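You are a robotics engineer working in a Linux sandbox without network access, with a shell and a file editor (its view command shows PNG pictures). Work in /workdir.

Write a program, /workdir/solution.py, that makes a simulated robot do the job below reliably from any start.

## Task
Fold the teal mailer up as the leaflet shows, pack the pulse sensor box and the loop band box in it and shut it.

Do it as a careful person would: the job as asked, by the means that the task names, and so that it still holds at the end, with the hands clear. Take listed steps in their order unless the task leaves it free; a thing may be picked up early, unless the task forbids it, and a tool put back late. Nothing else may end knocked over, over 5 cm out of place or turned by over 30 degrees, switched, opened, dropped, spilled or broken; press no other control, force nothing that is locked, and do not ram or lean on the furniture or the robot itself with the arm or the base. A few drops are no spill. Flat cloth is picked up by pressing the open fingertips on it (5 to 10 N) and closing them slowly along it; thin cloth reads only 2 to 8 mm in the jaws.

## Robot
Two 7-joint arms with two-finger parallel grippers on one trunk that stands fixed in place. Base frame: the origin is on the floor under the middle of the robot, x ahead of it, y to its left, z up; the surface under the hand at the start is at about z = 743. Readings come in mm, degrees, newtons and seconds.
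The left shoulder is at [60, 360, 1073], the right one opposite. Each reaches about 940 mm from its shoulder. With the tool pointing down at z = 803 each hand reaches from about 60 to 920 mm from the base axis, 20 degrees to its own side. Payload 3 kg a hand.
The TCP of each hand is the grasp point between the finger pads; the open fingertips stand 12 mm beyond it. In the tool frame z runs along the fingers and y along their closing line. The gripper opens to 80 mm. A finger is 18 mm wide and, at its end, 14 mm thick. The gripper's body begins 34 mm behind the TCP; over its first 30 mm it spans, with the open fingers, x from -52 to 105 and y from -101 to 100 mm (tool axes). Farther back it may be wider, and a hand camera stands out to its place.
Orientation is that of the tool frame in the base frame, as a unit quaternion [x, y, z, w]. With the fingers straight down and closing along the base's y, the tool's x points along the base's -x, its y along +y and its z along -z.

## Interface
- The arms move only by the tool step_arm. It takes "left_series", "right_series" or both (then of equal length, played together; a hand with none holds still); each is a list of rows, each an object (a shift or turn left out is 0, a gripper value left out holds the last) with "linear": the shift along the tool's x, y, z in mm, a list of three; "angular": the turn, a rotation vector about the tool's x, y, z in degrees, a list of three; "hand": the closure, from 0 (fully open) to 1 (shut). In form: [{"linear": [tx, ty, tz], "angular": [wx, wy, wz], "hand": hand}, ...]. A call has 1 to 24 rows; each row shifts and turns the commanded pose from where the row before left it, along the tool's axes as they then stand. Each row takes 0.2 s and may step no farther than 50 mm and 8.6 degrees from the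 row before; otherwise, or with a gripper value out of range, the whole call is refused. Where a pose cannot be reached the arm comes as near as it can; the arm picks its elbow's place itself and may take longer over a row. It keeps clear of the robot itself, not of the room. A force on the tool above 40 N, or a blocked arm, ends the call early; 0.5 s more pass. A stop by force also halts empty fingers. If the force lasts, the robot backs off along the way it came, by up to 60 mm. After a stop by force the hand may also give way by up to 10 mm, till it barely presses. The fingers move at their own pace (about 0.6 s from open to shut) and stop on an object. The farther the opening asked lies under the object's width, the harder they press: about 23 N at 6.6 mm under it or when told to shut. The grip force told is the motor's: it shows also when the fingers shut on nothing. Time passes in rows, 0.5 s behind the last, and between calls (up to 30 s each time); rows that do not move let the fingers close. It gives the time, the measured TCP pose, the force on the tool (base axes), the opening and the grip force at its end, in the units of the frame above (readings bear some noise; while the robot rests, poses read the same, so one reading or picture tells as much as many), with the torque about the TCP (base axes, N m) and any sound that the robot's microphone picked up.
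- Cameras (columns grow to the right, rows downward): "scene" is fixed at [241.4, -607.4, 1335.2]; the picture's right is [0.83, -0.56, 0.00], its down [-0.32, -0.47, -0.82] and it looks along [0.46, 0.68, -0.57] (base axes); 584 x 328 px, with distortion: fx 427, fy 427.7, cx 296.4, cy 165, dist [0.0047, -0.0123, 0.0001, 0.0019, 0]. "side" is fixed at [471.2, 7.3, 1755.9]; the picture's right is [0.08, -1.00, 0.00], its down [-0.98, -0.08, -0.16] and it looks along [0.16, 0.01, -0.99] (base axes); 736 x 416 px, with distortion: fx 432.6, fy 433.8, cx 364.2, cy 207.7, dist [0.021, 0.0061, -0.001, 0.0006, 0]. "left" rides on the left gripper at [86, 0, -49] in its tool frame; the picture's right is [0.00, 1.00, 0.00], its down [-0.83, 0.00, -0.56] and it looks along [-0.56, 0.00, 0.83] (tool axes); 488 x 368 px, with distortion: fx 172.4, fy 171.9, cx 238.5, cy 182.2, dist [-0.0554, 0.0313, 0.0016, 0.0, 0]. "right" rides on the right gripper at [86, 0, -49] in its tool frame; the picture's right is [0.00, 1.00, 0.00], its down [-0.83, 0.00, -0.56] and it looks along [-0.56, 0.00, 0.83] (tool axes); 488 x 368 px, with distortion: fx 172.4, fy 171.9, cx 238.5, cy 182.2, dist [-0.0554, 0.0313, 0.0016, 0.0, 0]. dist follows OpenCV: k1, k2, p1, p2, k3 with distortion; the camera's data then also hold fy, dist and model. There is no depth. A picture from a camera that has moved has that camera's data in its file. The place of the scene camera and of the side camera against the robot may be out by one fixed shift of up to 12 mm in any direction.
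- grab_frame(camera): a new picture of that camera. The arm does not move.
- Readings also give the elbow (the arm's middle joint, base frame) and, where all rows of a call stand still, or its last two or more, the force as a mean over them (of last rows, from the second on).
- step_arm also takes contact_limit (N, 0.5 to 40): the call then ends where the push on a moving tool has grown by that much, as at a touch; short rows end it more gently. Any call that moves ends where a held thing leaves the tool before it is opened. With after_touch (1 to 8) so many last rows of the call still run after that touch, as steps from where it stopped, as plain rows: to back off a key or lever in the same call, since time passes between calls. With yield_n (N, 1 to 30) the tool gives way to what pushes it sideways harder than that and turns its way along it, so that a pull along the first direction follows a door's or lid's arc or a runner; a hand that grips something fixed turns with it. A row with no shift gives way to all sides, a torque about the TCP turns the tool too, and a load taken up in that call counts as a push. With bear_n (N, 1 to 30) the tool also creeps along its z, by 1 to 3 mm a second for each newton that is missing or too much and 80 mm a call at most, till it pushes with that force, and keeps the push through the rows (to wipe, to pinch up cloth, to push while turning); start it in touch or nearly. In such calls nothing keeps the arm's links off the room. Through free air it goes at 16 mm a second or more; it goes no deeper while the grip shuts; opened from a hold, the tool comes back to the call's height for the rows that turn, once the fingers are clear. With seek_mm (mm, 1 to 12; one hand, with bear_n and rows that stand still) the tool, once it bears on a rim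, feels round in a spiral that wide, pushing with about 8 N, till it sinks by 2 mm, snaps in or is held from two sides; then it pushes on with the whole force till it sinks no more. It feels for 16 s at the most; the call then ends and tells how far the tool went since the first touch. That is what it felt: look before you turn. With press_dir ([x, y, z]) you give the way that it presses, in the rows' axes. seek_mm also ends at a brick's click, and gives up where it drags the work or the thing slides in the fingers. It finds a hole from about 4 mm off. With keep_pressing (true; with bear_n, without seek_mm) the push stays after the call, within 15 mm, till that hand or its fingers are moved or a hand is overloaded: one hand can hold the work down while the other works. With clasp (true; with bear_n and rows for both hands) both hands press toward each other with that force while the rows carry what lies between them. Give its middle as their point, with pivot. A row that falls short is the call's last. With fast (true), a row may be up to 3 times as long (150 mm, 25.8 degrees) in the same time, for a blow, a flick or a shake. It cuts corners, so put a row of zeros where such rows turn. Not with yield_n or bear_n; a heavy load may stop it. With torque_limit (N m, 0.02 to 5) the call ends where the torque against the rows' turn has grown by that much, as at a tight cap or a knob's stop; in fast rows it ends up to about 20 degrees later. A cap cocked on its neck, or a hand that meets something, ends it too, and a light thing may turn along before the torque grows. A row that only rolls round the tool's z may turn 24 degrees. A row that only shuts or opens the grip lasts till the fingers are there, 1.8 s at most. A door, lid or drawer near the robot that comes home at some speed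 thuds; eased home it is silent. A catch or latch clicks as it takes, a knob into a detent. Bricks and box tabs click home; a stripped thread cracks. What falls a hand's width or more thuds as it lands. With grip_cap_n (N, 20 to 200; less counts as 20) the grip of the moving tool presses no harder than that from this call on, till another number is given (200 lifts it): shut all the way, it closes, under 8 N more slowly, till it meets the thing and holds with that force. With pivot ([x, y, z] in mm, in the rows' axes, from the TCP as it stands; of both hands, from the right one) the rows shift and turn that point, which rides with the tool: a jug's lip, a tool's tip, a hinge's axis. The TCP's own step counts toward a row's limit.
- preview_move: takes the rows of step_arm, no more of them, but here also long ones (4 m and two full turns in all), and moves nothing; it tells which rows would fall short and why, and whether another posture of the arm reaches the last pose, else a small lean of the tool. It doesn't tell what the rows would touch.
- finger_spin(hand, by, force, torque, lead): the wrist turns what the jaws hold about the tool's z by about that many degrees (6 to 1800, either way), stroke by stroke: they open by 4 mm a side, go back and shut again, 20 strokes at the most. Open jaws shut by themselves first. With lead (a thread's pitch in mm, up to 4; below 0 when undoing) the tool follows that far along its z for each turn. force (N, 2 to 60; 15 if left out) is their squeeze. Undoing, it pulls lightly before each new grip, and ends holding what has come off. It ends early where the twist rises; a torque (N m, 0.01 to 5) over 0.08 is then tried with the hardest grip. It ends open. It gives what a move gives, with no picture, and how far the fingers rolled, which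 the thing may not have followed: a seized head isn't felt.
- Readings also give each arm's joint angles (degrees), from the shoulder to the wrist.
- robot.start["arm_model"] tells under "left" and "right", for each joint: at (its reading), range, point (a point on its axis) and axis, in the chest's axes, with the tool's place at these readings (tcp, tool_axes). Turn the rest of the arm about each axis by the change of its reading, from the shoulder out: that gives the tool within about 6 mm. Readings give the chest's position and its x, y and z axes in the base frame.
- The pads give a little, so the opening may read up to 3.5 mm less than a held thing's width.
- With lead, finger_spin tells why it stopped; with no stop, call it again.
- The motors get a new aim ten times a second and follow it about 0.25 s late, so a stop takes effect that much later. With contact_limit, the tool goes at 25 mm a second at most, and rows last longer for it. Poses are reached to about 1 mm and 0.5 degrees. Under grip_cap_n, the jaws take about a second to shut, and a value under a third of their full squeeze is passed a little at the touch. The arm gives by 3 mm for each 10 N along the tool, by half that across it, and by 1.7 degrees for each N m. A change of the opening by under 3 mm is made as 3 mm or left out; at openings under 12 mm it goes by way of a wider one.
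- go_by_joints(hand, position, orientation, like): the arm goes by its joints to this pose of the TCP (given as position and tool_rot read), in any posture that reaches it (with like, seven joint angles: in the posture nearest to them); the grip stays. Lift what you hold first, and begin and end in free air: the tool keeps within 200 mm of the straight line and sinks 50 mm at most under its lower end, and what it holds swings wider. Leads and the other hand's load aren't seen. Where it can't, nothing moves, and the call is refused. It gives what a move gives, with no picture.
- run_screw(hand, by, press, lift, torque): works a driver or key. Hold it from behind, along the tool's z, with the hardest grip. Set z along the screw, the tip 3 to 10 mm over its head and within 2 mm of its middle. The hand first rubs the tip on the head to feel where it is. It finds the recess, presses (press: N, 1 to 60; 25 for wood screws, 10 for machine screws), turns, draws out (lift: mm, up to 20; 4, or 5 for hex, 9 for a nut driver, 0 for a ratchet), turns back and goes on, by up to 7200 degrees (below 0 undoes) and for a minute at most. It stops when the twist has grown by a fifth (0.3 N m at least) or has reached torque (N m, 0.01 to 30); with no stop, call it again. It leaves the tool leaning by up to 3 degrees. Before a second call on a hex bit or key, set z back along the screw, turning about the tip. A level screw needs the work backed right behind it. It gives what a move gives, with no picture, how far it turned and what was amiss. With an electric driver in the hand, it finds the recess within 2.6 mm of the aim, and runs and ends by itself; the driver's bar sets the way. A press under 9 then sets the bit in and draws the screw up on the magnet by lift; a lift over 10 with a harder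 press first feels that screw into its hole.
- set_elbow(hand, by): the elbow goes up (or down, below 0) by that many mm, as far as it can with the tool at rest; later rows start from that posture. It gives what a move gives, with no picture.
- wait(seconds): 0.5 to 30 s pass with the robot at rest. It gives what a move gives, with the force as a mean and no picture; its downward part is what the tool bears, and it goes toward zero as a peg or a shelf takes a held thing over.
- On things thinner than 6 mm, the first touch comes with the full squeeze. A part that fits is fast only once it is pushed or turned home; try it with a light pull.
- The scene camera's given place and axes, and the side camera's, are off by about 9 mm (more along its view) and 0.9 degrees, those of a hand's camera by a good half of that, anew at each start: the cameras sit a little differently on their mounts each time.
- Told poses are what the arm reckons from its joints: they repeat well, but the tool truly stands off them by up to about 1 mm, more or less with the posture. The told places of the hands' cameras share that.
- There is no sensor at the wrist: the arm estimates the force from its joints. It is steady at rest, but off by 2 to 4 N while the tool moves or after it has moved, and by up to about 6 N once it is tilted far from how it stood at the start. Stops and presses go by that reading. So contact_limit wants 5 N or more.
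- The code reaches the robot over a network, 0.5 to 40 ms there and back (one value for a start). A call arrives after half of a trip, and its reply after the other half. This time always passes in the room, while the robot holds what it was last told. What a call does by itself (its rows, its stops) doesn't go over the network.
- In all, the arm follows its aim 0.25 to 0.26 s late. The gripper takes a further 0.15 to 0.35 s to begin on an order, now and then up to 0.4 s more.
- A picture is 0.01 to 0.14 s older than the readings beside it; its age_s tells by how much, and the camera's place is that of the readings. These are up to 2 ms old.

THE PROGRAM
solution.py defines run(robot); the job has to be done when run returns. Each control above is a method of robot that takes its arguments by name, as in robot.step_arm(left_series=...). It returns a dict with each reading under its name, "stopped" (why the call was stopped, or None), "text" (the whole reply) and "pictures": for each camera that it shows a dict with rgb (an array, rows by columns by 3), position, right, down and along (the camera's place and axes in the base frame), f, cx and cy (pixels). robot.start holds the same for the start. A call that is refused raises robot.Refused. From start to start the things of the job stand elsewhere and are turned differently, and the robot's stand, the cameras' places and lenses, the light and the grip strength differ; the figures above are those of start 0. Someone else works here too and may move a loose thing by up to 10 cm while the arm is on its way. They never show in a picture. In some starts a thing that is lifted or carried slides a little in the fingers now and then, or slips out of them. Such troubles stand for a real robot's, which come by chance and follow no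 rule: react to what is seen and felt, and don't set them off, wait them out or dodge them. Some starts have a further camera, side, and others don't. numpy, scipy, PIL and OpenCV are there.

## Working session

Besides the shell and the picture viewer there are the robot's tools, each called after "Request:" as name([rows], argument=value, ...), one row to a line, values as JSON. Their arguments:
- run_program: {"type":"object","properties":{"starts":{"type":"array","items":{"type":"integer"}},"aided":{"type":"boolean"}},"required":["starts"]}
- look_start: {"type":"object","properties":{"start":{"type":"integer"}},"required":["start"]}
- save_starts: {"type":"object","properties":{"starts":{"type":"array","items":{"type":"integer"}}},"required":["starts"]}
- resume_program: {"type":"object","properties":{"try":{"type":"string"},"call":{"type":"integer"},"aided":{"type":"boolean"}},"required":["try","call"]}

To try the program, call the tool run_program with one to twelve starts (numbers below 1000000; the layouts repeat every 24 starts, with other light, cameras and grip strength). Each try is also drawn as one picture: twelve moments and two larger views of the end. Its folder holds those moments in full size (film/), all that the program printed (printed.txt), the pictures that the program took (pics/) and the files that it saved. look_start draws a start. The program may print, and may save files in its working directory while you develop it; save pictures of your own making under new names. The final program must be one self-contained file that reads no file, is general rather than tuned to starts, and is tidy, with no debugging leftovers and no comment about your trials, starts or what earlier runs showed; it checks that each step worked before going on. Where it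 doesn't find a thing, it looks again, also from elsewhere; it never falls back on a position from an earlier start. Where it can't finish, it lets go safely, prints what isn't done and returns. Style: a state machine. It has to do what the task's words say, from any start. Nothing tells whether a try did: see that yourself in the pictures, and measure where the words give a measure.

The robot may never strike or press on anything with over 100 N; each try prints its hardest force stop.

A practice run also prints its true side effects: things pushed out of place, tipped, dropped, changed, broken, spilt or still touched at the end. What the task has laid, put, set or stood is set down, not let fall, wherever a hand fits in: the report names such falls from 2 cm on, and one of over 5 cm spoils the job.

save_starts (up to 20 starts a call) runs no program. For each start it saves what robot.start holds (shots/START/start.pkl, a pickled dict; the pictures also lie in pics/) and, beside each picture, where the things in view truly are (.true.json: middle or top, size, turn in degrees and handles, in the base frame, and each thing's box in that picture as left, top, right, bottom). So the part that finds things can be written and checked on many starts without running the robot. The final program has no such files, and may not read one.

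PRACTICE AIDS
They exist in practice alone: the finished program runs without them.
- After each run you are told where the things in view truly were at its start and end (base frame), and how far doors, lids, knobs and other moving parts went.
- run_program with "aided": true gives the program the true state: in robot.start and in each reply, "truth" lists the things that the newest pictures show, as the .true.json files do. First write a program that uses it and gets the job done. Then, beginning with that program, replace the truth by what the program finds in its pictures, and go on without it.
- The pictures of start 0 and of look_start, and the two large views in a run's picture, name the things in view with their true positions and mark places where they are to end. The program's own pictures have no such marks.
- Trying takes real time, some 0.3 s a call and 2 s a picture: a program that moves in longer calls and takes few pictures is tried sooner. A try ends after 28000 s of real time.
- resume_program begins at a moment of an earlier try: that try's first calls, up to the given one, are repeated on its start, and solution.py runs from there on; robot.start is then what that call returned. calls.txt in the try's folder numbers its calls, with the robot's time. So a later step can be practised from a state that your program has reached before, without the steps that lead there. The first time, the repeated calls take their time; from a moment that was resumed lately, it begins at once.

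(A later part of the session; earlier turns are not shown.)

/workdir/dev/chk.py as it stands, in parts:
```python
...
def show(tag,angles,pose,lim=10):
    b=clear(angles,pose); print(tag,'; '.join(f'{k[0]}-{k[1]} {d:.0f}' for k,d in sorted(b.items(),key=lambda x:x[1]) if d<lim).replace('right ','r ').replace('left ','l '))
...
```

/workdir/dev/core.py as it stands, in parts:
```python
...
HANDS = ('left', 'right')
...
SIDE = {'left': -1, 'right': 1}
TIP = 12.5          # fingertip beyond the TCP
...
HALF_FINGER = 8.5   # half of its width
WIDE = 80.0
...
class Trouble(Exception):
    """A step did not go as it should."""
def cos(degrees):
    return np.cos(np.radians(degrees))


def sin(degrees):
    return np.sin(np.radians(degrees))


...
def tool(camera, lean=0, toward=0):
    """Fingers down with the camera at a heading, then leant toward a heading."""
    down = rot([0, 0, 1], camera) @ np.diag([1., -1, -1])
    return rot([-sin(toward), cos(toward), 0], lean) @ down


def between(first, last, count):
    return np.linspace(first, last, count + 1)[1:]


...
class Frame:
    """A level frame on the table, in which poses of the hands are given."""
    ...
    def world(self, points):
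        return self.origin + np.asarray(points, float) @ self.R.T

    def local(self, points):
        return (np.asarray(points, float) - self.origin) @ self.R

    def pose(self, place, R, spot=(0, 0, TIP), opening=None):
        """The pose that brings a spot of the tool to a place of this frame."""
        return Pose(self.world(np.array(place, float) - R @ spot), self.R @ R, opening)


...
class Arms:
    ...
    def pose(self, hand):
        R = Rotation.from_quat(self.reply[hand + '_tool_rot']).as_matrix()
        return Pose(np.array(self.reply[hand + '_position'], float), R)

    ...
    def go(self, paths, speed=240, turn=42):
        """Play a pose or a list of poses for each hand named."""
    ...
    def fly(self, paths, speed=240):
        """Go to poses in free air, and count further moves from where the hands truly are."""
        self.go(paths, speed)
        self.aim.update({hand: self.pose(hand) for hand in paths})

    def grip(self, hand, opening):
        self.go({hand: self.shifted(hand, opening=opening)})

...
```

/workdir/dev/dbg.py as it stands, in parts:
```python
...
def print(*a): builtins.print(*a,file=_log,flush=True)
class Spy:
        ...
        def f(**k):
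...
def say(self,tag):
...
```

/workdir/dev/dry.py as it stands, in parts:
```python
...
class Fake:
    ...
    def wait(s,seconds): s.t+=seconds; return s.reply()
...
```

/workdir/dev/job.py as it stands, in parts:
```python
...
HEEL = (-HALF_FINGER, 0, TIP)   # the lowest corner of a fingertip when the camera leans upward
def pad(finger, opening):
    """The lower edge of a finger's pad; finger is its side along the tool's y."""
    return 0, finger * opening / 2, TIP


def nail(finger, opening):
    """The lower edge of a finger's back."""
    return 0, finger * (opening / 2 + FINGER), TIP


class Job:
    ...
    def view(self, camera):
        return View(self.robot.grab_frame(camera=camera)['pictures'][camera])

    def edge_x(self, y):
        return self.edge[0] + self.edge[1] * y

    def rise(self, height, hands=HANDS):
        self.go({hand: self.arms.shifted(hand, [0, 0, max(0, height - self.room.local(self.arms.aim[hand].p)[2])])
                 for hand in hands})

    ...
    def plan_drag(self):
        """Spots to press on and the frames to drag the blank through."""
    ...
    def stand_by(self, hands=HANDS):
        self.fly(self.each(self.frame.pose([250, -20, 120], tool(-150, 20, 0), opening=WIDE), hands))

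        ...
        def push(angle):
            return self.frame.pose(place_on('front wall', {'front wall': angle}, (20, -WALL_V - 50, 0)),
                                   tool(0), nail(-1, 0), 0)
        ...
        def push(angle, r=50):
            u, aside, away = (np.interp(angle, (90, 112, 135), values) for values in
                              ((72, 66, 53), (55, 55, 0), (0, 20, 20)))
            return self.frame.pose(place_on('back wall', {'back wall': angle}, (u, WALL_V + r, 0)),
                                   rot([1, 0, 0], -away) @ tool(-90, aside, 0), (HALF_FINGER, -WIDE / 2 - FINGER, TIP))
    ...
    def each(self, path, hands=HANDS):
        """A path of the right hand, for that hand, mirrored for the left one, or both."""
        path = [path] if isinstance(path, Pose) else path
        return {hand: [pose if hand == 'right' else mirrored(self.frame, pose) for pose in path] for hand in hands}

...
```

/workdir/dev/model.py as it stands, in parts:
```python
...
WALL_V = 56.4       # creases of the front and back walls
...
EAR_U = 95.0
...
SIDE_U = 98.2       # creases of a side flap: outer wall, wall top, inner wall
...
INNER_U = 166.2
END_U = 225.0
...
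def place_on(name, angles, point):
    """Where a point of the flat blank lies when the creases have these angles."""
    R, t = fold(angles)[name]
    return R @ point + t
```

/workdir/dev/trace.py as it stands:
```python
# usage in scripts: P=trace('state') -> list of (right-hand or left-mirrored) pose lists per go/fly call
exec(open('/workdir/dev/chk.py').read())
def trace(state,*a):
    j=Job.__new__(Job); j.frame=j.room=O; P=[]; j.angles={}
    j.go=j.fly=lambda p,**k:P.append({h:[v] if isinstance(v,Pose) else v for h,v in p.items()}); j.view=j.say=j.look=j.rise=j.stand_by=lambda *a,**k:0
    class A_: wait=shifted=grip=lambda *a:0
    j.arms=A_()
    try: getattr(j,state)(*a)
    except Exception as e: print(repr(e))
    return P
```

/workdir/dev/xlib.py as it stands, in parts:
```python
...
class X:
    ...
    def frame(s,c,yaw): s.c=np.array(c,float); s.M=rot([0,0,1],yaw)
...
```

Request:
resume_program(try="042_start0", call=88, aided=true)

```text
start 0: the program ran to its end; ended at 201 s after 10 calls; force stops 0; side effects: member box is still touched; member box right back ear is still touched; picture: runs/043_start0/film.png
truly, at the start (base frame, mm): teal mailer middle [568.0, 10.0, 745.0], turned -70.0 degrees; pulse sensor box middle [747.0, 370.0, 752.0], turned -172.0 degrees; teal mailer inside top [572.0, 12.0, 746.0], turned -70.0 degrees; loop band box middle [621.0, -292.0, 752.0], turned -76.0 degrees; teal mailer right front ear middle [527.0, -131.0, 745.0], turned to -0.0 degrees (shut 90.0, open 0.0); teal mailer right outer wall middle [611.0, -111.0, 745.0], turned to -0.0 degrees (shut 90.0, open 0.0); teal mailer right wall top middle [622.0, -143.0, 745.0], turned to 0.0 degrees (shut 90.0, open 0.0); teal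 mailer left inner wall middle [502.0, 195.0, 745.0], turned to 0.0 degrees (shut 90.0, open 0.0); teal mailer right inner wall middle [633.0, -174.0, 745.0], turned to 0.0 degrees (shut 90.0, open 0.0); teal mailer front wall middle [486.0, -18.0, 745.0], turned to 0.0 degrees (shut 90.0, open 0.0); teal mailer left wall top middle [514.0, 164.0, 745.0], turned to 0.0 degrees (shut 90.0, open 0.0); teal mailer left outer wall middle [525.0, 132.0, 745.0], turned to -0.0 degrees (shut 90.0, open 0.0); teal mailer left front ear middle [447.0, 95.0, 745.0], turned to -0.0 degrees (shut 90.0, open 0.0); teal mailer right back ear middle [689.0, -74.0, 745.0], turned to 0.0 degrees (shut 90.0, open 0.0); teal mailer left back ear middle [609.0, 152.0, 745.0], turned to 0.0 degrees (shut 90.0, open 0.0); teal mailer back wall middle [650.0, 40.0, 745.0], turned to -0.0 degrees (shut 90.0, open 0.0)
truly, at the end (base frame, mm): teal mailer middle [525.0, -61.0, 745.0], turned -92.0 degrees; pulse sensor box middle [555.0, 421.0, 752.0], turned 180.0 degrees; teal mailer inside top [529.0, -62.0, 746.0], turned -92.0 degrees; loop band box middle [539.0, -467.0, 752.0], turned 0.0 degrees; teal mailer right wall top middle [518.0, -224.0, 745.0], turned to -0.2 degrees (shut 90.0, open 0.0); teal mailer right outer wall middle [519.0, -190.0, 745.0], turned to 0.2 degrees (shut 90.0, open 0.0); teal mailer right inner wall middle [517.0, -257.0, 745.0], turned to -0.1 degrees (shut 90.0, open 0.0); teal mailer right back ear middle [592.0, -184.0, 770.0], turned to 1.7 degrees (shut 90.0, open 0.0); teal mailer front wall middle [464.0, -59.0, 775.0], turned to 81.5 degrees (shut 90.0, open 0.0); teal mailer back wall middle [598.0, -64.0, 770.0], turned to 56.1 degrees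 (shut 90.0, open 0.0); teal mailer right front ear middle [476.0, -173.0, 776.0], turned to 42.5 degrees (shut 90.0, open 0.0); teal mailer left outer wall middle [530.0, 68.0, 745.0], turned to 0.1 degrees (shut 90.0, open 0.0); teal mailer left front ear middle [469.0, 61.0, 774.0], turned to -0.6 degrees (shut 90.0, open 0.0); teal mailer left back ear middle [603.0, 55.0, 769.0], turned to -1.0 degrees (shut 90.0, open 0.0); teal mailer right lid wing middle [642.0, -176.0, 842.0], turned to 0.0 degrees (shut 90.0, open 0.0); teal mailer left wall top middle [531.0, 101.0, 745.0], turned to -0.2 degrees (shut 90.0, open 0.0)
truly, parts that move: teal mailer right front ear turns from 90 (shut) to 0 (open) degrees: -0 at the start, -0.6 to 86 on the way, 42.5 at the end; teal mailer right outer wall turns from 90 (shut) to 0 (open) degrees: -0 at the start, -0 to 0.5 on the way, 0.2 at the end; teal mailer right wall top turns from 90 (shut) to 0 (open) degrees: 0 at the start, -0.3 to 0 on the way, -0.2 at the end; teal mailer left inner wall turns from 90 (shut) to 0 (open) degrees: 0 at the start, 0 to 0.2 on the way, 0.2 at the end; teal mailer right inner wall turns from 90 (shut) to 0 (open) degrees: 0 at the start, -0.2 to 0 on the way, -0.1 at the end; teal mailer front wall turns from 90 (shut) to 0 (open) degrees: 0 at the start, 0 to 85.2 on the way, 81.5 at the end; teal mailer left wall top turns from 90 (shut) to 0 (open) degrees: 0 at the start, -0.2 to 0 on the way, -0.2 at the end; teal mailer left outer wall turns from 90 (shut) to 0 (open) degrees: -0 at the start, -0 to 0.1 on the way, 0.1 at the end
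```

```bash
cd /workdir && dev/log; ls runs/043_start0/pics
```

```text
# 043_start0
75 == bend_ears t=195 at [525. -69.] -90 llag 158.6,-2.0,3.8 rlag -7.6,-79.0,-242.4 rgrip 67.7/2N | moved -7,0,0 y-2 t0 | F82 B37 rf42 rb-3
75 =start rgrip 67.7/2N | moved -7,0,0 y-2 t0 | F82 B37 rf42 rb-3
    [array([-30.3,  -2.5,   3.4]), array([148.1,  40.9,  17.2])] [[-7.6, 4.2, 14.6], [6.8, -9.2, 8.8]] 67.7
78 s rlag -1.5,-0.9,-2.9 rgrip 68.0/3N | moved -8,0,0 y-2 t0 | B39
    [array([-29.8,  -2.6,   3.3]), array([146.6,  37.4,  14.2])] [[-4.7, 2.2, 11.6], [3.4, -9.1, 6.4]] 68.0
79 s rgrip 68.0/3N | moved -8,0,0 y-2 t0 | B42
    [array([-29.8,  -2.6,   3.3]), array([147. ,  34.9,  14.7])] [[-4.6, 2.1, 11.3], [3.8, -9.4, 6.3]] 68.0
80 s rlag -1.6,-0.6,-1.8 rgrip 68.0/2N | moved -8,0,0 y-2 t0 | B44
    [array([-29.8,  -2.6,   3.3]), array([146.5,  32.7,  15.3])] [[-4.5, 2.2, 11.2], [4.8, -9.5, 7.0]] 68.0
81 s rgrip 67.7/2N | moved -8,0,0 y-2 t0 | B47
    [array([-29.8,  -2.6,   3.3]), array([146.7,  29.7,  15.6])] [[-4.2, 1.9, 10.9], [4.7, -8.9, 8.1]] 67.7
82 s rgrip 67.7/2N | moved -8,0,0 y-2 t0 | B49 rb-1
    [array([-29.8,  -2.6,   3.3]), array([147. ,  27.2,  15.4])] [[-4.3, 1.9, 11.2], [3.4, -8.1, 7.7]] 67.7
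83 s rlag -1.3,-1.6,-1.9 rgrip 67.7/2N | moved -8,0,0 y-2 t0 | B52
    [array([-29.8,  -2.6,   3.3]), array([146.8,  24.2,  15.3])] [[-4.7, 1.9, 11.6], [2.9, -7.6, 5.9]] 67.7
84 s rgrip 67.7/2N | moved -8,0,0 y-2 t0 | B54 rb1
    [array([-29.8,  -2.6,   3.3]), array([146.2,  21.8,  15.8])] [[-4.5, 2.0, 11.5], [3.0, -7.4, 5.4]] 67.7
85 s | moved -8,0,0 y-2 t0 | B56
    [array([-29.8,  -2.6,   3.3]), array([146.2,  18.8,  15. ])] [[-4.2, 1.8, 10.7], [2.1, -7.5, 6.3]] 67.7
117_right.json
117_right.png
118_side.json
118_side.png
```

```bash
cd /workdir && dev/rep job.py <<'E'
    def hold_floor(self, hand, u, twist=0):
        """Press the floor down; twisted, the hand's body also props both walls from inside."""
        def press(w, twist=0):
            return self.frame.pose([u, 0, w], tool(-90 - twist), opening=WIDE)
        self.rise(100, [hand])
        self.fly(self.each([press(85), press(9), press(8, twist)], [hand]))
        self.go(self.each(press(-1.5, twist), [hand]), speed=8)
#####
    def bend_ears(self):
        def flick(end, angle, out=0):
            v = WALL_V - 40 * sin(angle) + 1.5 * cos(angle)
            return self.frame.pose([EAR_U + 40 * cos(angle) + out, end * v, 37], tool(180, 62, 0),
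                                   (HALF_FINGER, end * v / 2, TIP), v)
        for worker, helper in (HANDS[::-1], HANDS):
            self.rise(100)
            self.stand_by()
            self.hold_floor(helper, 5, 23)
            for end in (-1, 1):
                self.fly(self.each([flick(end, -33, 35), flick(end, -33)], [worker]))
                for a in between(-33, 80, 5):
                    self.go(self.each(flick(end, a), [worker]), speed=50)
                    self.say(f'{a}')
                self.go(self.each(flick(end, 70, 55), [worker]), speed=100)
                self.say('free')
        self.rise(100)
        self.stand_by()
        self.view('side')
        self.look()
        return 'crease_ears'
#####
tool(-150, 20, 0), opening=WIDE), hands))
=====
tool(-120, 20, 0), opening=WIDE), hands))
E
cat > /tmp/t.py <<'E'
exec(open('/workdir/dev/trace.py').read())
P=trace('bend_ears'); A={'front wall':85,'back wall':85}
show('hold',A,P[1]['left'][0])
for k,n in ((2,'front'),(9,'back')):
    for p in P[k]['right']: show('in',A,p,8)
    for i,a in enumerate(between(-33,80,5)): A[f'right {n} ear']=max(a,0); show(f'{a}',A,P[k+1+i]['right'][0],6)
    show('hold',A,P[1]['left'][0])
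    A[f'right {n} ear']=40
    for p in P[k+6]['right']: show('out',A,p,8)
for p in P[16]['right']: show('hold2',A,p)
E
python3 /tmp/t.py; dev/mk 041_start0 right_ears state=bend_ears && python3 dev/dry.py 2>/dev/null | tail -20
```

```text
hold finger-floor -3; body-front wall 2; body-back wall 2; body-lid 3; cam-front wall 3; body-l front ear 5; block-back wall 7; body-r lid wing 7; block-lid 7
in 
in 
-10.399999999999999 finger-r front ear 5
12.200000000000003 finger-r front ear -0
34.80000000000001 finger-r front ear 0
57.400000000000006 finger-r front ear 1
80.0 finger-r front ear 1; body-r back ear 4
hold finger-floor -3; body-front wall 2; body-back wall 2; body-lid 3; cam-front wall 3; body-l front ear 5; block-back wall 7; body-r lid wing 7; block-lid 7
out 
in 
in 
-10.399999999999999 finger-r back ear 5
12.200000000000003 finger-r back ear -0
34.80000000000001 finger-r back ear 0
57.400000000000006 finger-r back ear 0
80.0 finger-r back ear 1; finger-r front ear 5
hold finger-floor -3; body-front wall 2; body-back wall 2; body-lid 3; cam-front wall 3; body-l front ear 5; body-r back ear 5; block-back wall 7; body-r lid wing 7; block-lid 7
out 
hold2 
hold2 finger-floor 8
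hold2 body-front wall 3; body-back wall 3; body-lid 3; body-r front ear 5; finger-floor 7; body-l lid wing 7; block-lid 7; block-back wall 7; cam-front wall 9
resume 041_start0 call 75
bend_ears self.go(self.each(flick(end, a), [worker]), speed=50) | near 19 
bend_ears self.go(self.each(flick(end, a), [worker]), speed=50) | near 18 
bend_ears self.go(self.each(flick(end, a), [worker]), speed=50) | near 21 
 F85? B84?
116 == crease_ears t=48 at [525. -69.] -90 | F85? B84?
124 == raise_sides t=85 at [525. -69.] -90 | F85? B84?
```

Request:
resume_program(try="041_start0", call=75, aided=true)

```text
start 0: the program ran to its end; ended at 271 s after 49 calls; force stops 0; side effects: none; picture: runs/044_start0/film.png
truly, at the start (base frame, mm): teal mailer middle [568.0, 10.0, 745.0], turned -70.0 degrees; pulse sensor box middle [747.0, 370.0, 752.0], turned -172.0 degrees; teal mailer inside top [572.0, 12.0, 746.0], turned -70.0 degrees; loop band box middle [621.0, -292.0, 752.0], turned -76.0 degrees; teal mailer right front ear middle [527.0, -131.0, 745.0], turned to -0.0 degrees (shut 90.0, open 0.0); teal mailer right outer wall middle [611.0, -111.0, 745.0], turned to -0.0 degrees (shut 90.0, open 0.0); teal mailer right wall top middle [622.0, -143.0, 745.0], turned to 0.0 degrees (shut 90.0, open 0.0); teal mailer left inner wall middle [502.0, 195.0, 745.0], turned to 0.0 degrees (shut 90.0, open 0.0); teal mailer right inner wall middle [633.0, -174.0, 745.0], turned to 0.0 degrees (shut 90.0, open 0.0); teal mailer front wall middle [486.0, -18.0, 745.0], turned to 0.0 degrees (shut 90.0, open 0.0); teal mailer left wall top middle [514.0, 164.0, 745.0], turned to 0.0 degrees (shut 90.0, open 0.0); teal mailer left outer wall middle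 [525.0, 132.0, 745.0], turned to -0.0 degrees (shut 90.0, open 0.0); teal mailer left front ear middle [447.0, 95.0, 745.0], turned to -0.0 degrees (shut 90.0, open 0.0); teal mailer right back ear middle [689.0, -74.0, 745.0], turned to 0.0 degrees (shut 90.0, open 0.0); teal mailer left back ear middle [609.0, 152.0, 745.0], turned to 0.0 degrees (shut 90.0, open 0.0); teal mailer back wall middle [650.0, 40.0, 745.0], turned to -0.0 degrees (shut 90.0, open 0.0)
truly, at the end (base frame, mm): teal mailer middle [530.0, -62.0, 745.0], turned -89.0 degrees; pulse sensor box middle [555.0, 421.0, 752.0], turned 180.0 degrees; teal mailer inside top [534.0, -62.0, 746.0], turned -89.0 degrees; loop band box middle [539.0, -467.0, 752.0], turned 0.0 degrees; teal mailer left inner wall middle [528.0, 134.0, 745.0], turned to 0.2 degrees (shut 90.0, open 0.0); teal mailer right inner wall middle [533.0, -258.0, 745.0], turned to -0.2 degrees (shut 90.0, open 0.0); teal mailer left wall top middle [528.0, 101.0, 745.0], turned to -0.2 degrees (shut 90.0, open 0.0); teal mailer right wall top middle [532.0, -224.0, 745.0], turned to -0.3 degrees (shut 90.0, open 0.0); teal mailer left lid wing middle [610.0, 49.0, 859.0], turned to 0.0 degrees (shut 90.0, open 0.0); teal mailer left outer wall middle [529.0, 67.0, 745.0], turned to 0.0 degrees (shut 90.0, open 0.0); teal mailer left front ear middle [491.0, 36.0, 779.0], turned to 82.5 degrees (shut 90.0, open 0.0); teal mailer right lid wing middle [613.0, -170.0, 859.0], turned to 0.0 degrees (shut 90.0, open 0.0); teal mailer right outer wall middle [532.0, -191.0, 745.0], turned to 0.2 degrees (shut 90.0, open 0.0); teal mailer left back ear middle [568.0, 38.0, 779.0], turned to 79.8 degrees (shut 90.0, open 0.0);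 teal mailer right front ear middle [493.0, -162.0, 779.0], turned to 78.0 degrees (shut 90.0, open 0.0); teal mailer right back ear middle [571.0, -162.0, 779.0], turned to 76.8 degrees (shut 90.0, open 0.0)
truly, parts that move: teal mailer right front ear turns from 90 (shut) to 0 (open) degrees: -0 at the start, -0.6 to 131.2 on the way, 78 at the end; teal mailer right outer wall turns from 90 (shut) to 0 (open) degrees: -0 at the start, -0 to 0.5 on the way, 0.2 at the end; teal mailer right wall top turns from 90 (shut) to 0 (open) degrees: 0 at the start, -0.3 to 0 on the way, -0.3 at the end; teal mailer left inner wall turns from 90 (shut) to 0 (open) degrees: 0 at the start, 0 to 0.2 on the way, 0.2 at the end; teal mailer right inner wall turns from 90 (shut) to 0 (open) degrees: 0 at the start, -0.2 to 0 on the way, -0.2 at the end; teal mailer front wall turns from 90 (shut) to 0 (open) degrees: 0 at the start, 0 to 91.6 on the way, 83.8 at the end; teal mailer left wall top turns from 90 (shut) to 0 (open) degrees: 0 at the start, -0.2 to 0 on the way, -0.2 at the end; teal mailer left outer wall turns from 90 (shut) to 0 (open) degrees: -0 at the start, -0 to 0.1 on the way, 0 at the end
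```

```bash
cd /workdir && dev/log
```

```text
# 044_start0
75 == bend_ears t=174 at [525. -69.] -90 llag 0.1,0.3,6.3 rlag -0.5,0.1,1.6 | F85 B84
82 -10.399999999999999 llag 1.0,0.6,4.5 | 
83 12.200000000000003 | F89 rf14
84 34.80000000000001 | moved 0,1,0 y1 t0 | F91 rf30
85 57.400000000000006 | moved 0,2,0 y2 t0 | rf53
86 80.0 rlag 0.8,0.0,-0.5 | moved 0,2,0 y2 t0 | rf79
87 free | moved 0,2,0 y2 t0 | F85 rf37
89 -10.399999999999999 | moved 0,2,0 y2 t0 | rb3
90 12.200000000000003 | moved 0,1,0 y1 t0 | B89 rb18
91 34.80000000000001 | moved 0,1,0 y1 t0 | B91 rb38
92 57.400000000000006 | moved 0,1,0 y1 t0 | rb59
93 80.0 | moved -1,1,0 y1 t0 | B87 rb81
94 free | moved -1,1,0 y1 t0 | F83 B84 rb40
101 -10.399999999999999 rlag 0.1,0.3,4.5 | moved -1,1,0 y1 t0 | 
102 12.200000000000003 | moved -1,1,0 y1 t0 | F88 lf16
103 34.80000000000001 llag 0.4,0.3,1.1 | moved -1,2,0 y1 t0 | lf37
104 57.400000000000006 | moved -1,2,0 y1 t0 | lf61
105 80.0 | moved -1,2,0 y1 t0 | lf83
106 free llag 0.4,0.7,1.2 | moved -1,2,0 y1 t0 | F85 lf40
108 -10.399999999999999 | moved -1,2,0 y1 t0 | 
109 12.200000000000003 | moved -1,2,0 y1 t0 | B89 lb12
110 34.80000000000001 | moved -1,2,0 y1 t0 | lb35
111 57.400000000000006 | moved -1,2,0 y1 t0 | lb59
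112 80.0 | moved -1,2,0 y1 t0 | B87 lb84
113 free llag 0.8,-0.6,0.4 | moved -1,2,0 y1 t0 | B84 lb40
116 == crease_ears t=233 at [527. -68.] -89 | F85? B84? lf39 lb40 rf36 rb40
118 caught llag -0.6,-0.9,-0.7 | lf91 lb91 rf92 rb91
119 pushed | moved -3,1,-0 y0 t0 | B82 lf138 lb134 rf131 rb129
121 held | moved -3,1,-0 y0 t0 | 
124 == raise_sides t=271 at [530. -62.] -89 | F84 B82 lf82 lb80 rf78 rb77
```

```bash
cd /workdir
dev/rep job.py <<'E'
                for a in between(-33, 80, 5):
                    self.go(self.each(flick(end, a), [worker]), speed=50)
                    self.say(f'{a}')
=====
                self.go(self.each([flick(end, a) for a in between(-33, 80, 5)], [worker]), speed=50)
#####
    def raise_sides(self):
        def edge(angle, gap, up=0):
            r = END_U - SIDE_U
            place = SIDE_U + r * cos(angle) + gap, 0, r * sin(angle) - 0.8 + up
            return self.frame.pose(place, tool(-90, 3.5, 0), pad(-1, WIDE), WIDE)
        self.fly(self.each([edge(0, 9, 60), edge(0, 9, 5)]))
        self.go(self.each(edge(0, 8)), speed=5)
        self.say('down')
        self.go(self.each(edge(0, -3)), speed=8)
        self.say('squeezed')
        self.go(self.each(edge(3, -3)), speed=5)
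        self.say('pried')
        self.go(self.each([edge(8, -3), edge(15, -3)]), speed=15)
        self.say('lifted')
        self.go(self.each([edge(a, -2, -a / 8) for a in between(15, 62, 4)]), speed=60)
        self.say('raised')
        self.go(self.each([edge(a, 0, -8) for a in between(62, 25, 3)] + [edge(25, 15, 50)]), speed=100)
        self.stand_by()
        self.view('side')
        self.look()
        return 'roll_sides'
#####
    def roll_sides(self):
        def upright(angle, out=0):
            r = END_U - SIDE_U
            return self.frame.pose([SIDE_U + 3 + r * cos(angle) + out, 0, r * sin(angle) - 14], tool(-90), nail(1, WIDE), WIDE)

        def on_inner(angle, r):
            angles = {'right outer wall': 90, 'right wall top': angle / 2, 'right inner wall': angle / 2}
            return place_on('right inner wall', angles, (INNER_U + r, 0, 0))

        def over(angle):
            return self.frame.pose(on_inner(angle, 46), tool(-90, angle / 5, 0), nail(1, WIDE))

        def pinch(u, w, lean, opening):
            return self.frame.pose([u, 0, w], tool(-90, lean, 0), pad(1, opening), opening)

        self.fly(self.each([upright(45, 50), upright(22, 15)]))
        self.go(self.each([upright(a) for a in np.linspace(25, 90, 5)]), speed=70)
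        self.say('upright')
        for a in between(0, 75, 3):
            self.go(self.each(over(a)), speed=30)
            self.say('over')
        self.go(self.each(pinch(56, 64, 22, 70)), speed=30)
        self.say('level')
        self.go(self.each(pinch(56, 64, 40, 70), ['left']))
        for hand in HANDS[::-1]:
            self.view(hand)
            for pose in ((58, 55, 10, 46), (63, 36, 3, 38), (72, 27, 0, 28), (80, 25, 0, 20), (86, 25, 0, 14), (91, 25, 0, 8)):
                self.go(self.each(pinch(*pose), [hand]), speed=12, turn=15)
                self.say('pinch')
            self.view(hand)
            self.arms.grip(hand, 40)
            self.say('open')
            self.rise(110, [hand])
            self.stand_by([hand])
        self.view('side')
        self.view('scene')
        self.look()
        return 'pack'
E
cat > /tmp/t.py <<'E'
exec(open('/workdir/dev/trace.py').read())
P=trace('roll_sides'); A={'front wall':88,'back wall':88,'right front ear':90,'right back ear':90,'right outer wall':90}
for p,a in zip(P[2:13],(25,50,75,95,95,107,135,152,165,172,180)):
    A['right wall top']=A['right inner wall']=a/2
    if 'right' in p: show(a,A,p['right'][0]._replace(opening=p['right'][0].opening or 80),6)
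E
python3 /tmp/t.py; dev/mk 044_start0 raise_sides && python3 dev/dry.py 2>/dev/null | tail -20
```

```text
25 finger-r inner wall 2
50 finger-r inner wall 2
75 finger-r inner wall 2
95 finger-r inner wall 1
107 finger-r inner wall 1; finger-r outer wall 5
135 finger-r inner wall 0; finger-r outer wall 3; finger-r wall top 4
152 finger-r inner wall 1; finger-r outer wall 2; finger-r wall top 2; finger-r front ear 5; finger-r back ear 5
165 finger-r inner wall 1; finger-r outer wall 2; finger-r wall top 2; finger-r back ear 5; finger-r front ear 5
172 finger-r inner wall 0; finger-r outer wall 2; finger-r wall top 2; finger-r front ear 5; finger-r back ear 5
180 finger-r inner wall 0; finger-r wall top 0; finger-r outer wall 1; finger-r back ear 4; finger-r front ear 4
resume 044_start0 call 124
0. -62.] -89 | F84? B82? lf82? lb80? rf78? rb77?
164 == pack t=50 at [530. -62.] -89 | F84? B82? lf82? lb80? rf78? rb77?
```

Request:
resume_program(try="044_start0", call=124, aided=true)

```text
start 0: the program ran to its end; ended at 325 s after 40 calls; force stops 0; side effects: none; picture: runs/045_start0/film.png
truly, at the start (base frame, mm): teal mailer middle [568.0, 10.0, 745.0], turned -70.0 degrees; pulse sensor box middle [747.0, 370.0, 752.0], turned -172.0 degrees; teal mailer inside top [572.0, 12.0, 746.0], turned -70.0 degrees; loop band box middle [621.0, -292.0, 752.0], turned -76.0 degrees; teal mailer right front ear middle [527.0, -131.0, 745.0], turned to -0.0 degrees (shut 90.0, open 0.0); teal mailer right outer wall middle [611.0, -111.0, 745.0], turned to -0.0 degrees (shut 90.0, open 0.0); teal mailer right wall top middle [622.0, -143.0, 745.0], turned to 0.0 degrees (shut 90.0, open 0.0); teal mailer left inner wall middle [502.0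, 195.0, 745.0], turned to 0.0 degrees (shut 90.0, open 0.0); teal mailer right inner wall middle [633.0, -174.0, 745.0], turned to 0.0 degrees (shut 90.0, open 0.0); teal mailer front wall middle [486.0, -18.0, 745.0], turned to 0.0 degrees (shut 90.0, open 0.0); teal mailer left wall top middle [514.0, 164.0, 745.0], turned to 0.0 degrees (shut 90.0, open 0.0); teal mailer left outer wall middle [525.0, 132.0, 745.0], turned to -0.0 degrees (shut 90.0, open 0.0); teal mailer left front ear middle [447.0, 95.0, 745.0], turned to -0.0 degrees (shut 90.0, open 0.0); teal mailer right back ear middle [689.0, -74.0, 745.0], turned to 0.0 degrees (shut 90.0, open 0.0); teal mailer left back ear middle [609.0, 152.0, 745.0], turned to 0.0 degrees (shut 90.0, open 0.0); teal mailer back wall middle [650.0, 40.0, 745.0], turned to -0.0 degrees (shut 90.0, open 0.0)
truly, at the end (base frame, mm): teal mailer middle [530.0, -65.0, 745.0], turned -89.0 degrees; pulse sensor box middle [555.0, 421.0, 752.0], turned 180.0 degrees; teal mailer inside top [534.0, -65.0, 746.0], turned -89.0 degrees; loop band box middle [539.0, -467.0, 752.0], turned 0.0 degrees; teal mailer left inner wall middle [526.0, 131.0, 745.0], turned to -0.3 degrees (shut 90.0, open 0.0); teal mailer right inner wall middle [535.0, -261.0, 745.0], turned to -0.3 degrees (shut 90.0, open 0.0); teal mailer right wall top middle [534.0, -227.0, 745.0], turned to -0.4 degrees (shut 90.0, open 0.0); teal mailer left wall top middle [527.0, 98.0, 745.0], turned to -0.4 degrees (shut 90.0, open 0.0); teal mailer right lid wing middle [614.0, -172.0, 859.0], turned to 0.0 degrees (shut 90.0, open 0.0); teal mailer left lid wing middle [609.0, 47.0, 859.0], turned to 0.0 degrees (shut 90.0, open 0.0); teal mailer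 right outer wall middle [533.0, -194.0, 745.0], turned to 0.4 degrees (shut 90.0, open 0.0); teal mailer left outer wall middle [527.0, 64.0, 745.0], turned to 0.4 degrees (shut 90.0, open 0.0); teal mailer right front ear middle [494.0, -166.0, 778.0], turned to 77.3 degrees (shut 90.0, open 0.0); teal mailer left front ear middle [490.0, 35.0, 778.0], turned to 77.2 degrees (shut 90.0, open 0.0); teal mailer left back ear middle [567.0, 38.0, 779.0], turned to 74.8 degrees (shut 90.0, open 0.0); teal mailer right back ear middle [572.0, -165.0, 779.0], turned to 76.3 degrees (shut 90.0, open 0.0)
truly, parts that move: teal mailer right front ear turns from 90 (shut) to 0 (open) degrees: -0 at the start, -0.6 to 131.2 on the way, 77.3 at the end; teal mailer right outer wall turns from 90 (shut) to 0 (open) degrees: -0 at the start, -0 to 3.9 on the way, 0.4 at the end; teal mailer right wall top turns from 90 (shut) to 0 (open) degrees: 0 at the start, -0.4 to 11 on the way, -0.4 at the end; teal mailer left inner wall turns from 90 (shut) to 0 (open) degrees: 0 at the start, -0.3 to 9.8 on the way, -0.3 at the end; teal mailer right inner wall turns from 90 (shut) to 0 (open) degrees: 0 at the start, -0.3 to 10.7 on the way, -0.3 at the end; teal mailer front wall turns from 90 (shut) to 0 (open) degrees: 0 at the start, 0 to 91.6 on the way, 78.5 at the end; teal mailer left wall top turns from 90 (shut) to 0 (open) degrees: 0 at the start, -0.4 to 10.1 on the way, -0.4 at the end; teal mailer left outer wall turns from 90 (shut) to 0 (open) degrees: -0 at the start, -0 to 4.5 on the way, 0.4 at the end
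```

```bash
cd /workdir && dev/log
```

```text
# 045_start0
124 == raise_sides t=271 at [530. -62.] -89 | F84? B82? lf82 lb80 rf78 rb77
126 down llag -0.2,0.1,1.6 rlag -0.3,-0.4,1.7 | 
127 squeezed llag -2.3,-0.2,1.7 rlag 2.0,-0.7,1.4 | 
128 pried llag -2.3,-0.5,-1.6 rlag 1.9,-0.9,-0.4 | ro2
129 lifted llag -1.0,-0.2,-0.1 lgrip 79.9/2N rlag 0.7,-1.1,0.2 | lo4 lt10 li10 ro4 rt11 ri11
130 raised llag 1.1,-0.2,0.1 rlag -0.6,-0.8,0.6 | moved 2,-0,-0 y0 t0 | lo0 lt-0 li-0 ro0 rt-0
133 == roll_sides t=287 at [530. -64.] -89 | F84 B82 lf82 lb80 rf78 rb77
135 upright llag -0.4,-0.9,0.0 rlag -0.4,-0.1,1.2 | B78?
136 over llag -0.7,0.0,-0.1 | 
137 over | 
138 over | F78
139 level rlag 0.1,0.8,1.0 | 
142 pinch llag 0.0,-0.8,0.3 | 
143 pinch | 
144 pinch rlag -0.3,0.3,1.1 | 
145 pinch | 
146 pinch | 
147 pinch | 
149 open | 
153 pinch | 
154 pinch | 
155 pinch | lf80 lb77
156 pinch | lf78
157 pinch | lb75
158 pinch | 
160 open | 
164 == pack t=325 at [530. -65.] -89 rlag -0.1,0.3,-0.9 | F78? B78? lf77 lb75 rf77 rb76
```

```bash
cd /workdir && dev/rep job.py <<'E'
        self.go(self.each([edge(8, -3), edge(15, -3)]), speed=15)
        self.say('lifted')
        self.go(self.each([edge(a, -2, -a / 8) for a in between(15, 62, 4)]), speed=60)
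        self.say('raised')
        self.go(self.each([edge(a, 0, -8) for a in between(62, 25, 3)] + [edge(25, 15, 50)]), speed=100)
=====
        self.go(self.each([edge(8, -3.5), edge(15, -4.5, -4)]), speed=15)
        self.say('lifted')
        for a in (22, 30, 45, 62):
            self.go(self.each(edge(a, -4, -min(a / 2, 15))), speed=30)
            self.say('raised')
        self.go(self.each([edge(a, 0, -15) for a in between(62, 25, 3)] + [edge(25, 15, 50)]), speed=100)
#####
        self.say('upright')
=====
        self.say('=upright')
E
python3 - <<'E'
import pickle
P=pickle.load(open('/workdir/runs/045_start0/pics.pkl','rb'))
for c,cam,r,T in P: print(c,cam,r['clock'],[(n,T[n]['now']) for n in ('front wall','back wall')])
E
dev/mk 044_start0 raise_sides
```

```text
resume 044_start0 call 124Traceback (most recent call last):
  File "<stdin>", line 3, in <module>
KeyError: 'clock'
```

Request:
resume_program(try="044_start0", call=124, aided=true)

```text
start 0: the program ran to its end; ended at 328 s after 43 calls; force stops 0; side effects: none; picture: runs/046_start0/film.png
truly, at the start (base frame, mm): teal mailer middle [568.0, 10.0, 745.0], turned -70.0 degrees; pulse sensor box middle [747.0, 370.0, 752.0], turned -172.0 degrees; teal mailer inside top [572.0, 12.0, 746.0], turned -70.0 degrees; loop band box middle [621.0, -292.0, 752.0], turned -76.0 degrees; teal mailer right front ear middle [527.0, -131.0, 745.0], turned to -0.0 degrees (shut 90.0, open 0.0); teal mailer right outer wall middle [611.0, -111.0, 745.0], turned to -0.0 degrees (shut 90.0, open 0.0); teal mailer right wall top middle [622.0, -143.0, 745.0], turned to 0.0 degrees (shut 90.0, open 0.0); teal mailer left inner wall middle [502.0, 195.0, 745.0], turned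 to 0.0 degrees (shut 90.0, open 0.0); teal mailer right inner wall middle [633.0, -174.0, 745.0], turned to 0.0 degrees (shut 90.0, open 0.0); teal mailer front wall middle [486.0, -18.0, 745.0], turned to 0.0 degrees (shut 90.0, open 0.0); teal mailer left wall top middle [514.0, 164.0, 745.0], turned to 0.0 degrees (shut 90.0, open 0.0); teal mailer left outer wall middle [525.0, 132.0, 745.0], turned to -0.0 degrees (shut 90.0, open 0.0); teal mailer left front ear middle [447.0, 95.0, 745.0], turned to -0.0 degrees (shut 90.0, open 0.0); teal mailer right back ear middle [689.0, -74.0, 745.0], turned to 0.0 degrees (shut 90.0, open 0.0); teal mailer left back ear middle [609.0, 152.0, 745.0], turned to 0.0 degrees (shut 90.0, open 0.0); teal mailer back wall middle [650.0, 40.0, 745.0], turned to -0.0 degrees (shut 90.0, open 0.0)
truly, at the end (base frame, mm): teal mailer middle [531.0, -68.0, 745.0], turned -89.0 degrees; pulse sensor box middle [555.0, 421.0, 752.0], turned 180.0 degrees; teal mailer inside top [535.0, -68.0, 746.0], turned -89.0 degrees; loop band box middle [539.0, -467.0, 752.0], turned 0.0 degrees; teal mailer right inner wall middle [535.0, -264.0, 745.0], turned to 1.1 degrees (shut 90.0, open 0.0); teal mailer left inner wall middle [527.0, 128.0, 745.0], turned to 1.4 degrees (shut 90.0, open 0.0); teal mailer right wall top middle [534.0, -231.0, 745.0], turned to -0.5 degrees (shut 90.0, open 0.0); teal mailer left wall top middle [527.0, 95.0, 745.0], turned to -0.9 degrees (shut 90.0, open 0.0); teal mailer right lid wing middle [614.0, -176.0, 859.0], turned to 0.0 degrees (shut 90.0, open 0.0); teal mailer left lid wing middle [610.0, 43.0, 859.0], turned to 0.0 degrees (shut 90.0, open 0.0); teal mailer right outer wall middle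 [534.0, -197.0, 745.0], turned to 0.1 degrees (shut 90.0, open 0.0); teal mailer right front ear middle [495.0, -170.0, 778.0], turned to 75.9 degrees (shut 90.0, open 0.0); teal mailer left outer wall middle [528.0, 61.0, 745.0], turned to 0.1 degrees (shut 90.0, open 0.0); teal mailer left front ear middle [490.0, 33.0, 778.0], turned to 74.8 degrees (shut 90.0, open 0.0); teal mailer right back ear middle [572.0, -168.0, 779.0], turned to 75.8 degrees (shut 90.0, open 0.0); teal mailer left back ear middle [568.0, 35.0, 779.0], turned to 74.3 degrees (shut 90.0, open 0.0)
truly, parts that move: teal mailer right front ear turns from 90 (shut) to 0 (open) degrees: -0 at the start, -0 to 78 on the way, 75.9 at the end; teal mailer right outer wall turns from 90 (shut) to 0 (open) degrees: -0 at the start, -0 to 1.5 on the way, 0.1 at the end; teal mailer right wall top turns from 90 (shut) to 0 (open) degrees: 0 at the start, -0.6 to 12.6 on the way, -0.5 at the end; teal mailer left inner wall turns from 90 (shut) to 0 (open) degrees: 0 at the start, 0 to 12.3 on the way, 1.4 at the end; teal mailer right inner wall turns from 90 (shut) to 0 (open) degrees: 0 at the start, -0.2 to 12.6 on the way, 1.1 at the end; teal mailer front wall turns from 90 (shut) to 0 (open) degrees: 0 at the start, 0 to 78.7 on the way, 78.7 at the end; teal mailer left wall top turns from 90 (shut) to 0 (open) degrees: 0 at the start, -0.9 to 12.4 on the way, -0.9 at the end; teal mailer left outer wall turns from 90 (shut) to 0 (open) degrees: -0 at the start, -0 to 1.3 on the way, 0.1 at the end
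```

```bash
cd /workdir && dev/log
```

```text
# 046_start0
124 == raise_sides t=271 at [530. -62.] -89 | F84? B82? lf82 lb80 rf78 rb77
126 down llag -0.4,0.4,1.4 rlag -0.1,-0.3,1.6 | 
127 squeezed llag -2.0,-0.3,1.7 rlag 2.4,-0.7,1.4 | 
128 pried llag -2.2,-0.3,-1.5 rlag 2.1,-1.4,-1.3 | 
129 lifted lgrip 79.9/2N rlag 2.0,-0.3,-0.1 | lt12 li12 rt13 ri13
130 raised llag 0.3,-0.2,-0.9 rlag -0.6,-1.2,-0.6 | moved 5,1,-0 y0 t0 | lt-1 li1 rt-1 ri1
131 raised | moved 5,1,-0 y0 t0 | 
132 raised rlag 0.2,-0.7,0.0 | moved 5,1,-0 y0 t0 | 
133 raised | moved 5,1,-0 y0 t0 | 
136 == roll_sides t=290 at [531. -67.] -89 | F84 B82 lf82 lb80 rf78 rb77
138 =upright llag -0.0,-0.4,-1.5 | F84? B82? lf82 lb80 rf78 rb77
139 over llag -1.0,0.0,-0.7 | 
140 over llag 0.0,-0.1,-0.8 | 
141 over | 
142 level | F78 B78
145 pinch | 
146 pinch | 
147 pinch | 
148 pinch | rf76
149 pinch | 
150 pinch | 
152 open | 
156 pinch | 
157 pinch | 
158 pinch | lf80 lb77
159 pinch llag -0.7,0.5,-0.9 | lf76
160 pinch | lb74
161 pinch | 
163 open | lf75
167 == pack t=328 at [531. -68.] -89 | F79? B78? lf75 lb74 rf76 rb76
```

```bash
cd /workdir
dev/rep dbg.py <<'E'
        for t in r.get('truth') or []: n=t['name'].replace('teal mailer ',''); s.T[n]=t; s.seen[n]=r.get('clock')
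        s.clock=r.get('clock')
=====
        s.clock=s.calls+1; N={t['name'].replace('teal mailer ',''):t for t in r.get('truth') or []}
        if 'teal mailer' in N and not N['teal mailer']['tilt']:
            m=N['teal mailer']; f=Frame(*m['centre'],m['yaw']); L=dict(N)
            def put(n,a):
                if n not in N: N[n]={'now':a}
            for h in HANDS:
                for c,p,g in ((' front ear','front wall',-1),(' back ear','back wall',1),(' lid wing','lid',1)):
                    if h+c in L and (p!='lid' or 'back wall' in N):
                        a=np.array(L[h+c]['axis'])@f.R*-SIDE[h]; put(p,np.degrees(np.arctan2(g*a[2],a[1]))%360-(N['back wall']['now'] if p=='lid' else 0) if abs(a[2])>.1 or a[1]<0 else 0)
                if h+' wall top' in L: q=f.local(L[h+' wall top']['pivot']); put(h+' outer wall',np.degrees(np.arctan2(q[2],abs(q[0])-SIDE_U)))
        for n,t in N.items(): s.T[n]=t; s.seen[n]=s.clock
E
dev/rep job.py <<'E'
    def crease_ears(self):
        def push(u, opening, w=36):
            return self.frame.pose([u, 0, w], tool(180, 69, 0), opening=opening)
        self.fly(self.each([push(170, WIDE, 70), push(150, WIDE)]))
        self.go(self.each([push(137, 76), push(128, 52), push(116, 36), push(95, 36)]), speed=40)
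        self.say('caught')
        self.go(self.each(push(70, 36)), speed=25)
        self.say('pushed')
        self.arms.wait(25)
        self.say('held')
        self.go(self.each([push(140, 36), push(170, 36, 70)]), speed=60)
        self.stand_by()
        self.view('side')
        self.look()
        return 'overhang_sides'
#####
    def drag(self, spots, route):
        """Press on two spots of the blank and slide it through the frames of a route."""
        def poses(frames, w):
            return {hand: [self.room.pose([*frame.world(spot)[:2], w], tool(SIDE[hand] * 115, 20, -SIDE[hand] * 65), HEEL, 10)
                           for frame in frames] for hand, spot in zip(HANDS, spots)}
        self.go(poses([self.frame], 50))
        self.fly(poses([self.frame], 9), speed=100)
        self.go(poses([self.frame], 0), speed=8)
        self.go(poses(route, 0), speed=40)
        self.rise(80)
#####
        spots, route = self.plan_drag()

        def poses(frames, w):
            return {hand: [self.room.pose([*frame.world(spot)[:2], w], tool(SIDE[hand] * 115, 20, -SIDE[hand] * 65), HEEL, 10)
                           for frame in frames] for hand, spot in zip(HANDS, spots)}
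        self.go(poses([self.frame], 50))
        self.fly(poses([self.frame], 9), speed=100)
        self.go(poses([self.frame], 0), speed=8)
        self.go(poses(route, 0), speed=40)
        self.say('dragged')
        self.rise(80)
        self.look()
        self.say(f'aim {route[-1].origin.round()} {route[-1].yaw:.0f}')
=====
        self.drag(*self.plan_drag())
        self.look()
#####
    def work_frame(self, depth=85):
        y = -70
        return Frame(self.edge_x(y) + depth, y, self.room.origin[2], -90 - np.degrees(np.arctan(self.edge[1])))
#####
    def overhang_sides(self):
        self.drag([(-200, 30, 0), (200, 30, 0)], [self.work_frame(10)])
        self.stand_by()
        self.view('side')
        self.look()
        return 'raise_sides'
#####
    def raise_sides(self):
        def edge(angle, r, v=-35, up=0):
            return self.frame.pose([SIDE_U + r * cos(angle), v, r * sin(angle) - 6 + up], tool(-90, 12, 0), nail(1, 0), 0)
        self.fly(self.each([edge(0, 140, up=50), edge(0, 140, up=10)]))
        self.go(self.each(edge(0, 139)), speed=8)
        self.say('down')
        self.go(self.each(edge(0, 125)), speed=10)
        self.say('squeezed')
        self.go(self.each([edge(3, 125), edge(7, 124.5)]), speed=8)
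        self.say('pried')
        self.go(self.each(edge(9, 124, 55)), speed=40)
        self.say('carried')
        for a, r in ((15, 123), (30, 119), (50, 117), (72, 115)):
            self.go(self.each(edge(a, r, 55)), speed=30)
            self.say('raised')
        self.go(self.each([edge(a, 121, 55) for a in (60, 45, 30)] + [edge(30, 150, 55)]), speed=100)
        self.stand_by()
        self.view('side')
        self.look()
        if min(self.angles[hand + ' outer wall'] for hand in HANDS) < 10:
            raise Trouble('the side walls stay flat')
        return 'roll_sides'
E
dev/mk 044_start0 crease_ears;  python3 dev/dry.py 2>/dev/null | tail -20
```

```text
resume 044_start0 call 116
rb40?
130 == raise_sides t=46 at [527. -68.] -89 | F85? B84? lf39? lb40? rf36? rb40?
Trouble('the side walls stay flat')
```

Request:
resume_program(try="044_start0", call=116, aided=true)

```text
start 0: the program ran to its end; ended at 282 s after 15 calls; force stops 1, the hardest at 151 N; side effects: none; picture: runs/047_start0/film.png
truly, at the start (base frame, mm): teal mailer middle [568.0, 10.0, 745.0], turned -70.0 degrees; pulse sensor box middle [747.0, 370.0, 752.0], turned -172.0 degrees; teal mailer inside top [572.0, 12.0, 746.0], turned -70.0 degrees; loop band box middle [621.0, -292.0, 752.0], turned -76.0 degrees; teal mailer right front ear middle [527.0, -131.0, 745.0], turned to -0.0 degrees (shut 90.0, open 0.0); teal mailer right outer wall middle [611.0, -111.0, 745.0], turned to -0.0 degrees (shut 90.0, open 0.0); teal mailer right wall top middle [622.0, -143.0, 745.0], turned to 0.0 degrees (shut 90.0, open 0.0); teal mailer left inner wall middle [502.0, 195.0, 745.0], turned to 0.0 degrees (shut 90.0, open 0.0); teal mailer right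 inner wall middle [633.0, -174.0, 745.0], turned to 0.0 degrees (shut 90.0, open 0.0); teal mailer front wall middle [486.0, -18.0, 745.0], turned to 0.0 degrees (shut 90.0, open 0.0); teal mailer left wall top middle [514.0, 164.0, 745.0], turned to 0.0 degrees (shut 90.0, open 0.0); teal mailer left outer wall middle [525.0, 132.0, 745.0], turned to -0.0 degrees (shut 90.0, open 0.0); teal mailer left front ear middle [447.0, 95.0, 745.0], turned to -0.0 degrees (shut 90.0, open 0.0); teal mailer right back ear middle [689.0, -74.0, 745.0], turned to 0.0 degrees (shut 90.0, open 0.0); teal mailer left back ear middle [609.0, 152.0, 745.0], turned to 0.0 degrees (shut 90.0, open 0.0); teal mailer back wall middle [650.0, 40.0, 745.0], turned to -0.0 degrees (shut 90.0, open 0.0)
truly, at the end (base frame, mm): teal mailer middle [470.0, -72.0, 745.0], turned -90.0 degrees; pulse sensor box middle [555.0, 421.0, 752.0], turned 180.0 degrees; teal mailer inside top [474.0, -72.0, 746.0], turned -90.0 degrees; loop band box middle [539.0, -467.0, 752.0], turned 0.0 degrees; teal mailer right inner wall middle [469.0, -268.0, 745.0], turned to 0.0 degrees (shut 90.0, open 0.0); teal mailer left inner wall middle [472.0, 124.0, 745.0], turned to 0.0 degrees (shut 90.0, open 0.0); teal mailer right wall top middle [469.0, -235.0, 745.0], turned to -0.0 degrees (shut 90.0, open 0.0); teal mailer left wall top middle [471.0, 91.0, 745.0], turned to -0.0 degrees (shut 90.0, open 0.0); teal mailer right outer wall middle [470.0, -201.0, 745.0], turned to 0.0 degrees (shut 90.0, open 0.0); teal mailer left outer wall middle [471.0, 57.0, 745.0], turned to 0.0 degrees (shut 90.0, open 0.0); teal mailer left front ear middle [433.0, 28.0, 779.0], turned to 78.3 degrees (shut 90.0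, open 0.0); teal mailer right front ear middle [432.0, -169.0, 779.0], turned to 83.7 degrees (shut 90.0, open 0.0); teal mailer left back ear middle [512.0, 28.0, 780.0], turned to 78.3 degrees (shut 90.0, open 0.0); teal mailer right back ear middle [510.0, -170.0, 780.0], turned to 83.1 degrees (shut 90.0, open 0.0); teal mailer right lid wing middle [557.0, -182.0, 858.0], turned to 0.0 degrees (shut 90.0, open 0.0); teal mailer left lid wing middle [558.0, 37.0, 858.0], turned to 0.0 degrees (shut 90.0, open 0.0)
truly, parts that move: teal mailer right front ear turns from 90 (shut) to 0 (open) degrees: -0 at the start, -0.6 to 141.4 on the way, 83.7 at the end; teal mailer right outer wall turns from 90 (shut) to 0 (open) degrees: -0 at the start, -0 to 0.5 on the way, 0 at the end; teal mailer right wall top turns from 90 (shut) to 0 (open) degrees: 0 at the start, -0.3 to 0 on the way, -0 at the end; teal mailer left inner wall turns from 90 (shut) to 0 (open) degrees: 0 at the start, 0 to 0.2 on the way, 0 at the end; teal mailer right inner wall turns from 90 (shut) to 0 (open) degrees: 0 at the start, -0.2 to 0.1 on the way, 0 at the end; teal mailer front wall turns from 90 (shut) to 0 (open) degrees: 0 at the start, 0 to 91.6 on the way, 78.2 at the end; teal mailer left wall top turns from 90 (shut) to 0 (open) degrees: 0 at the start, -0.2 to 0 on the way, -0 at the end; teal mailer left outer wall turns from 90 (shut) to 0 (open) degrees: -0 at the start, -0 to 0.1 on the way, 0 at the end
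```

```bash
cd /workdir && dev/log
```

```text
# 047_start0
116 == crease_ears t=233 at [527. -68.] -89 | F85 B84 lf39 lb40 rf36 rb40
118 caught llag -0.1,0.9,-0.4 | lf97 lb97 rf96 rb96
119 pushed rlag -0.1,-0.2,0.8 | moved 5,-0,-0 y0 t0 | lf133 lb133 rf141 rb141
120 held | moved 5,-0,-0 y0 t0 | 
123 == overhang_sides t=270 at [527. -73.] -89 | F78 B76 lf78 lb78 rf84 rb83
130 == raise_sides t=280 at [470. -72.] -90 | F78 B75 lf78 lb78 rf84 rb83
  ! 131 stops so far: 1, the hardest at 151 N | stopped in row 5 (left hand): the force on the tool passed its limit at 151 N (the readings are from after the stop); the commanded pose is now the measured one
Trouble('a move ended early: stopped in row 5 (left hand): the force on the tool passed its limit at 151 N (the readings are from after the stop); the commanded pose is now the measured one')
131 ABORT | 
[  6.  23.  21. 150.  39.   5. -13.] [-20.  21.  25. 156.  34.   6. -30.]
```

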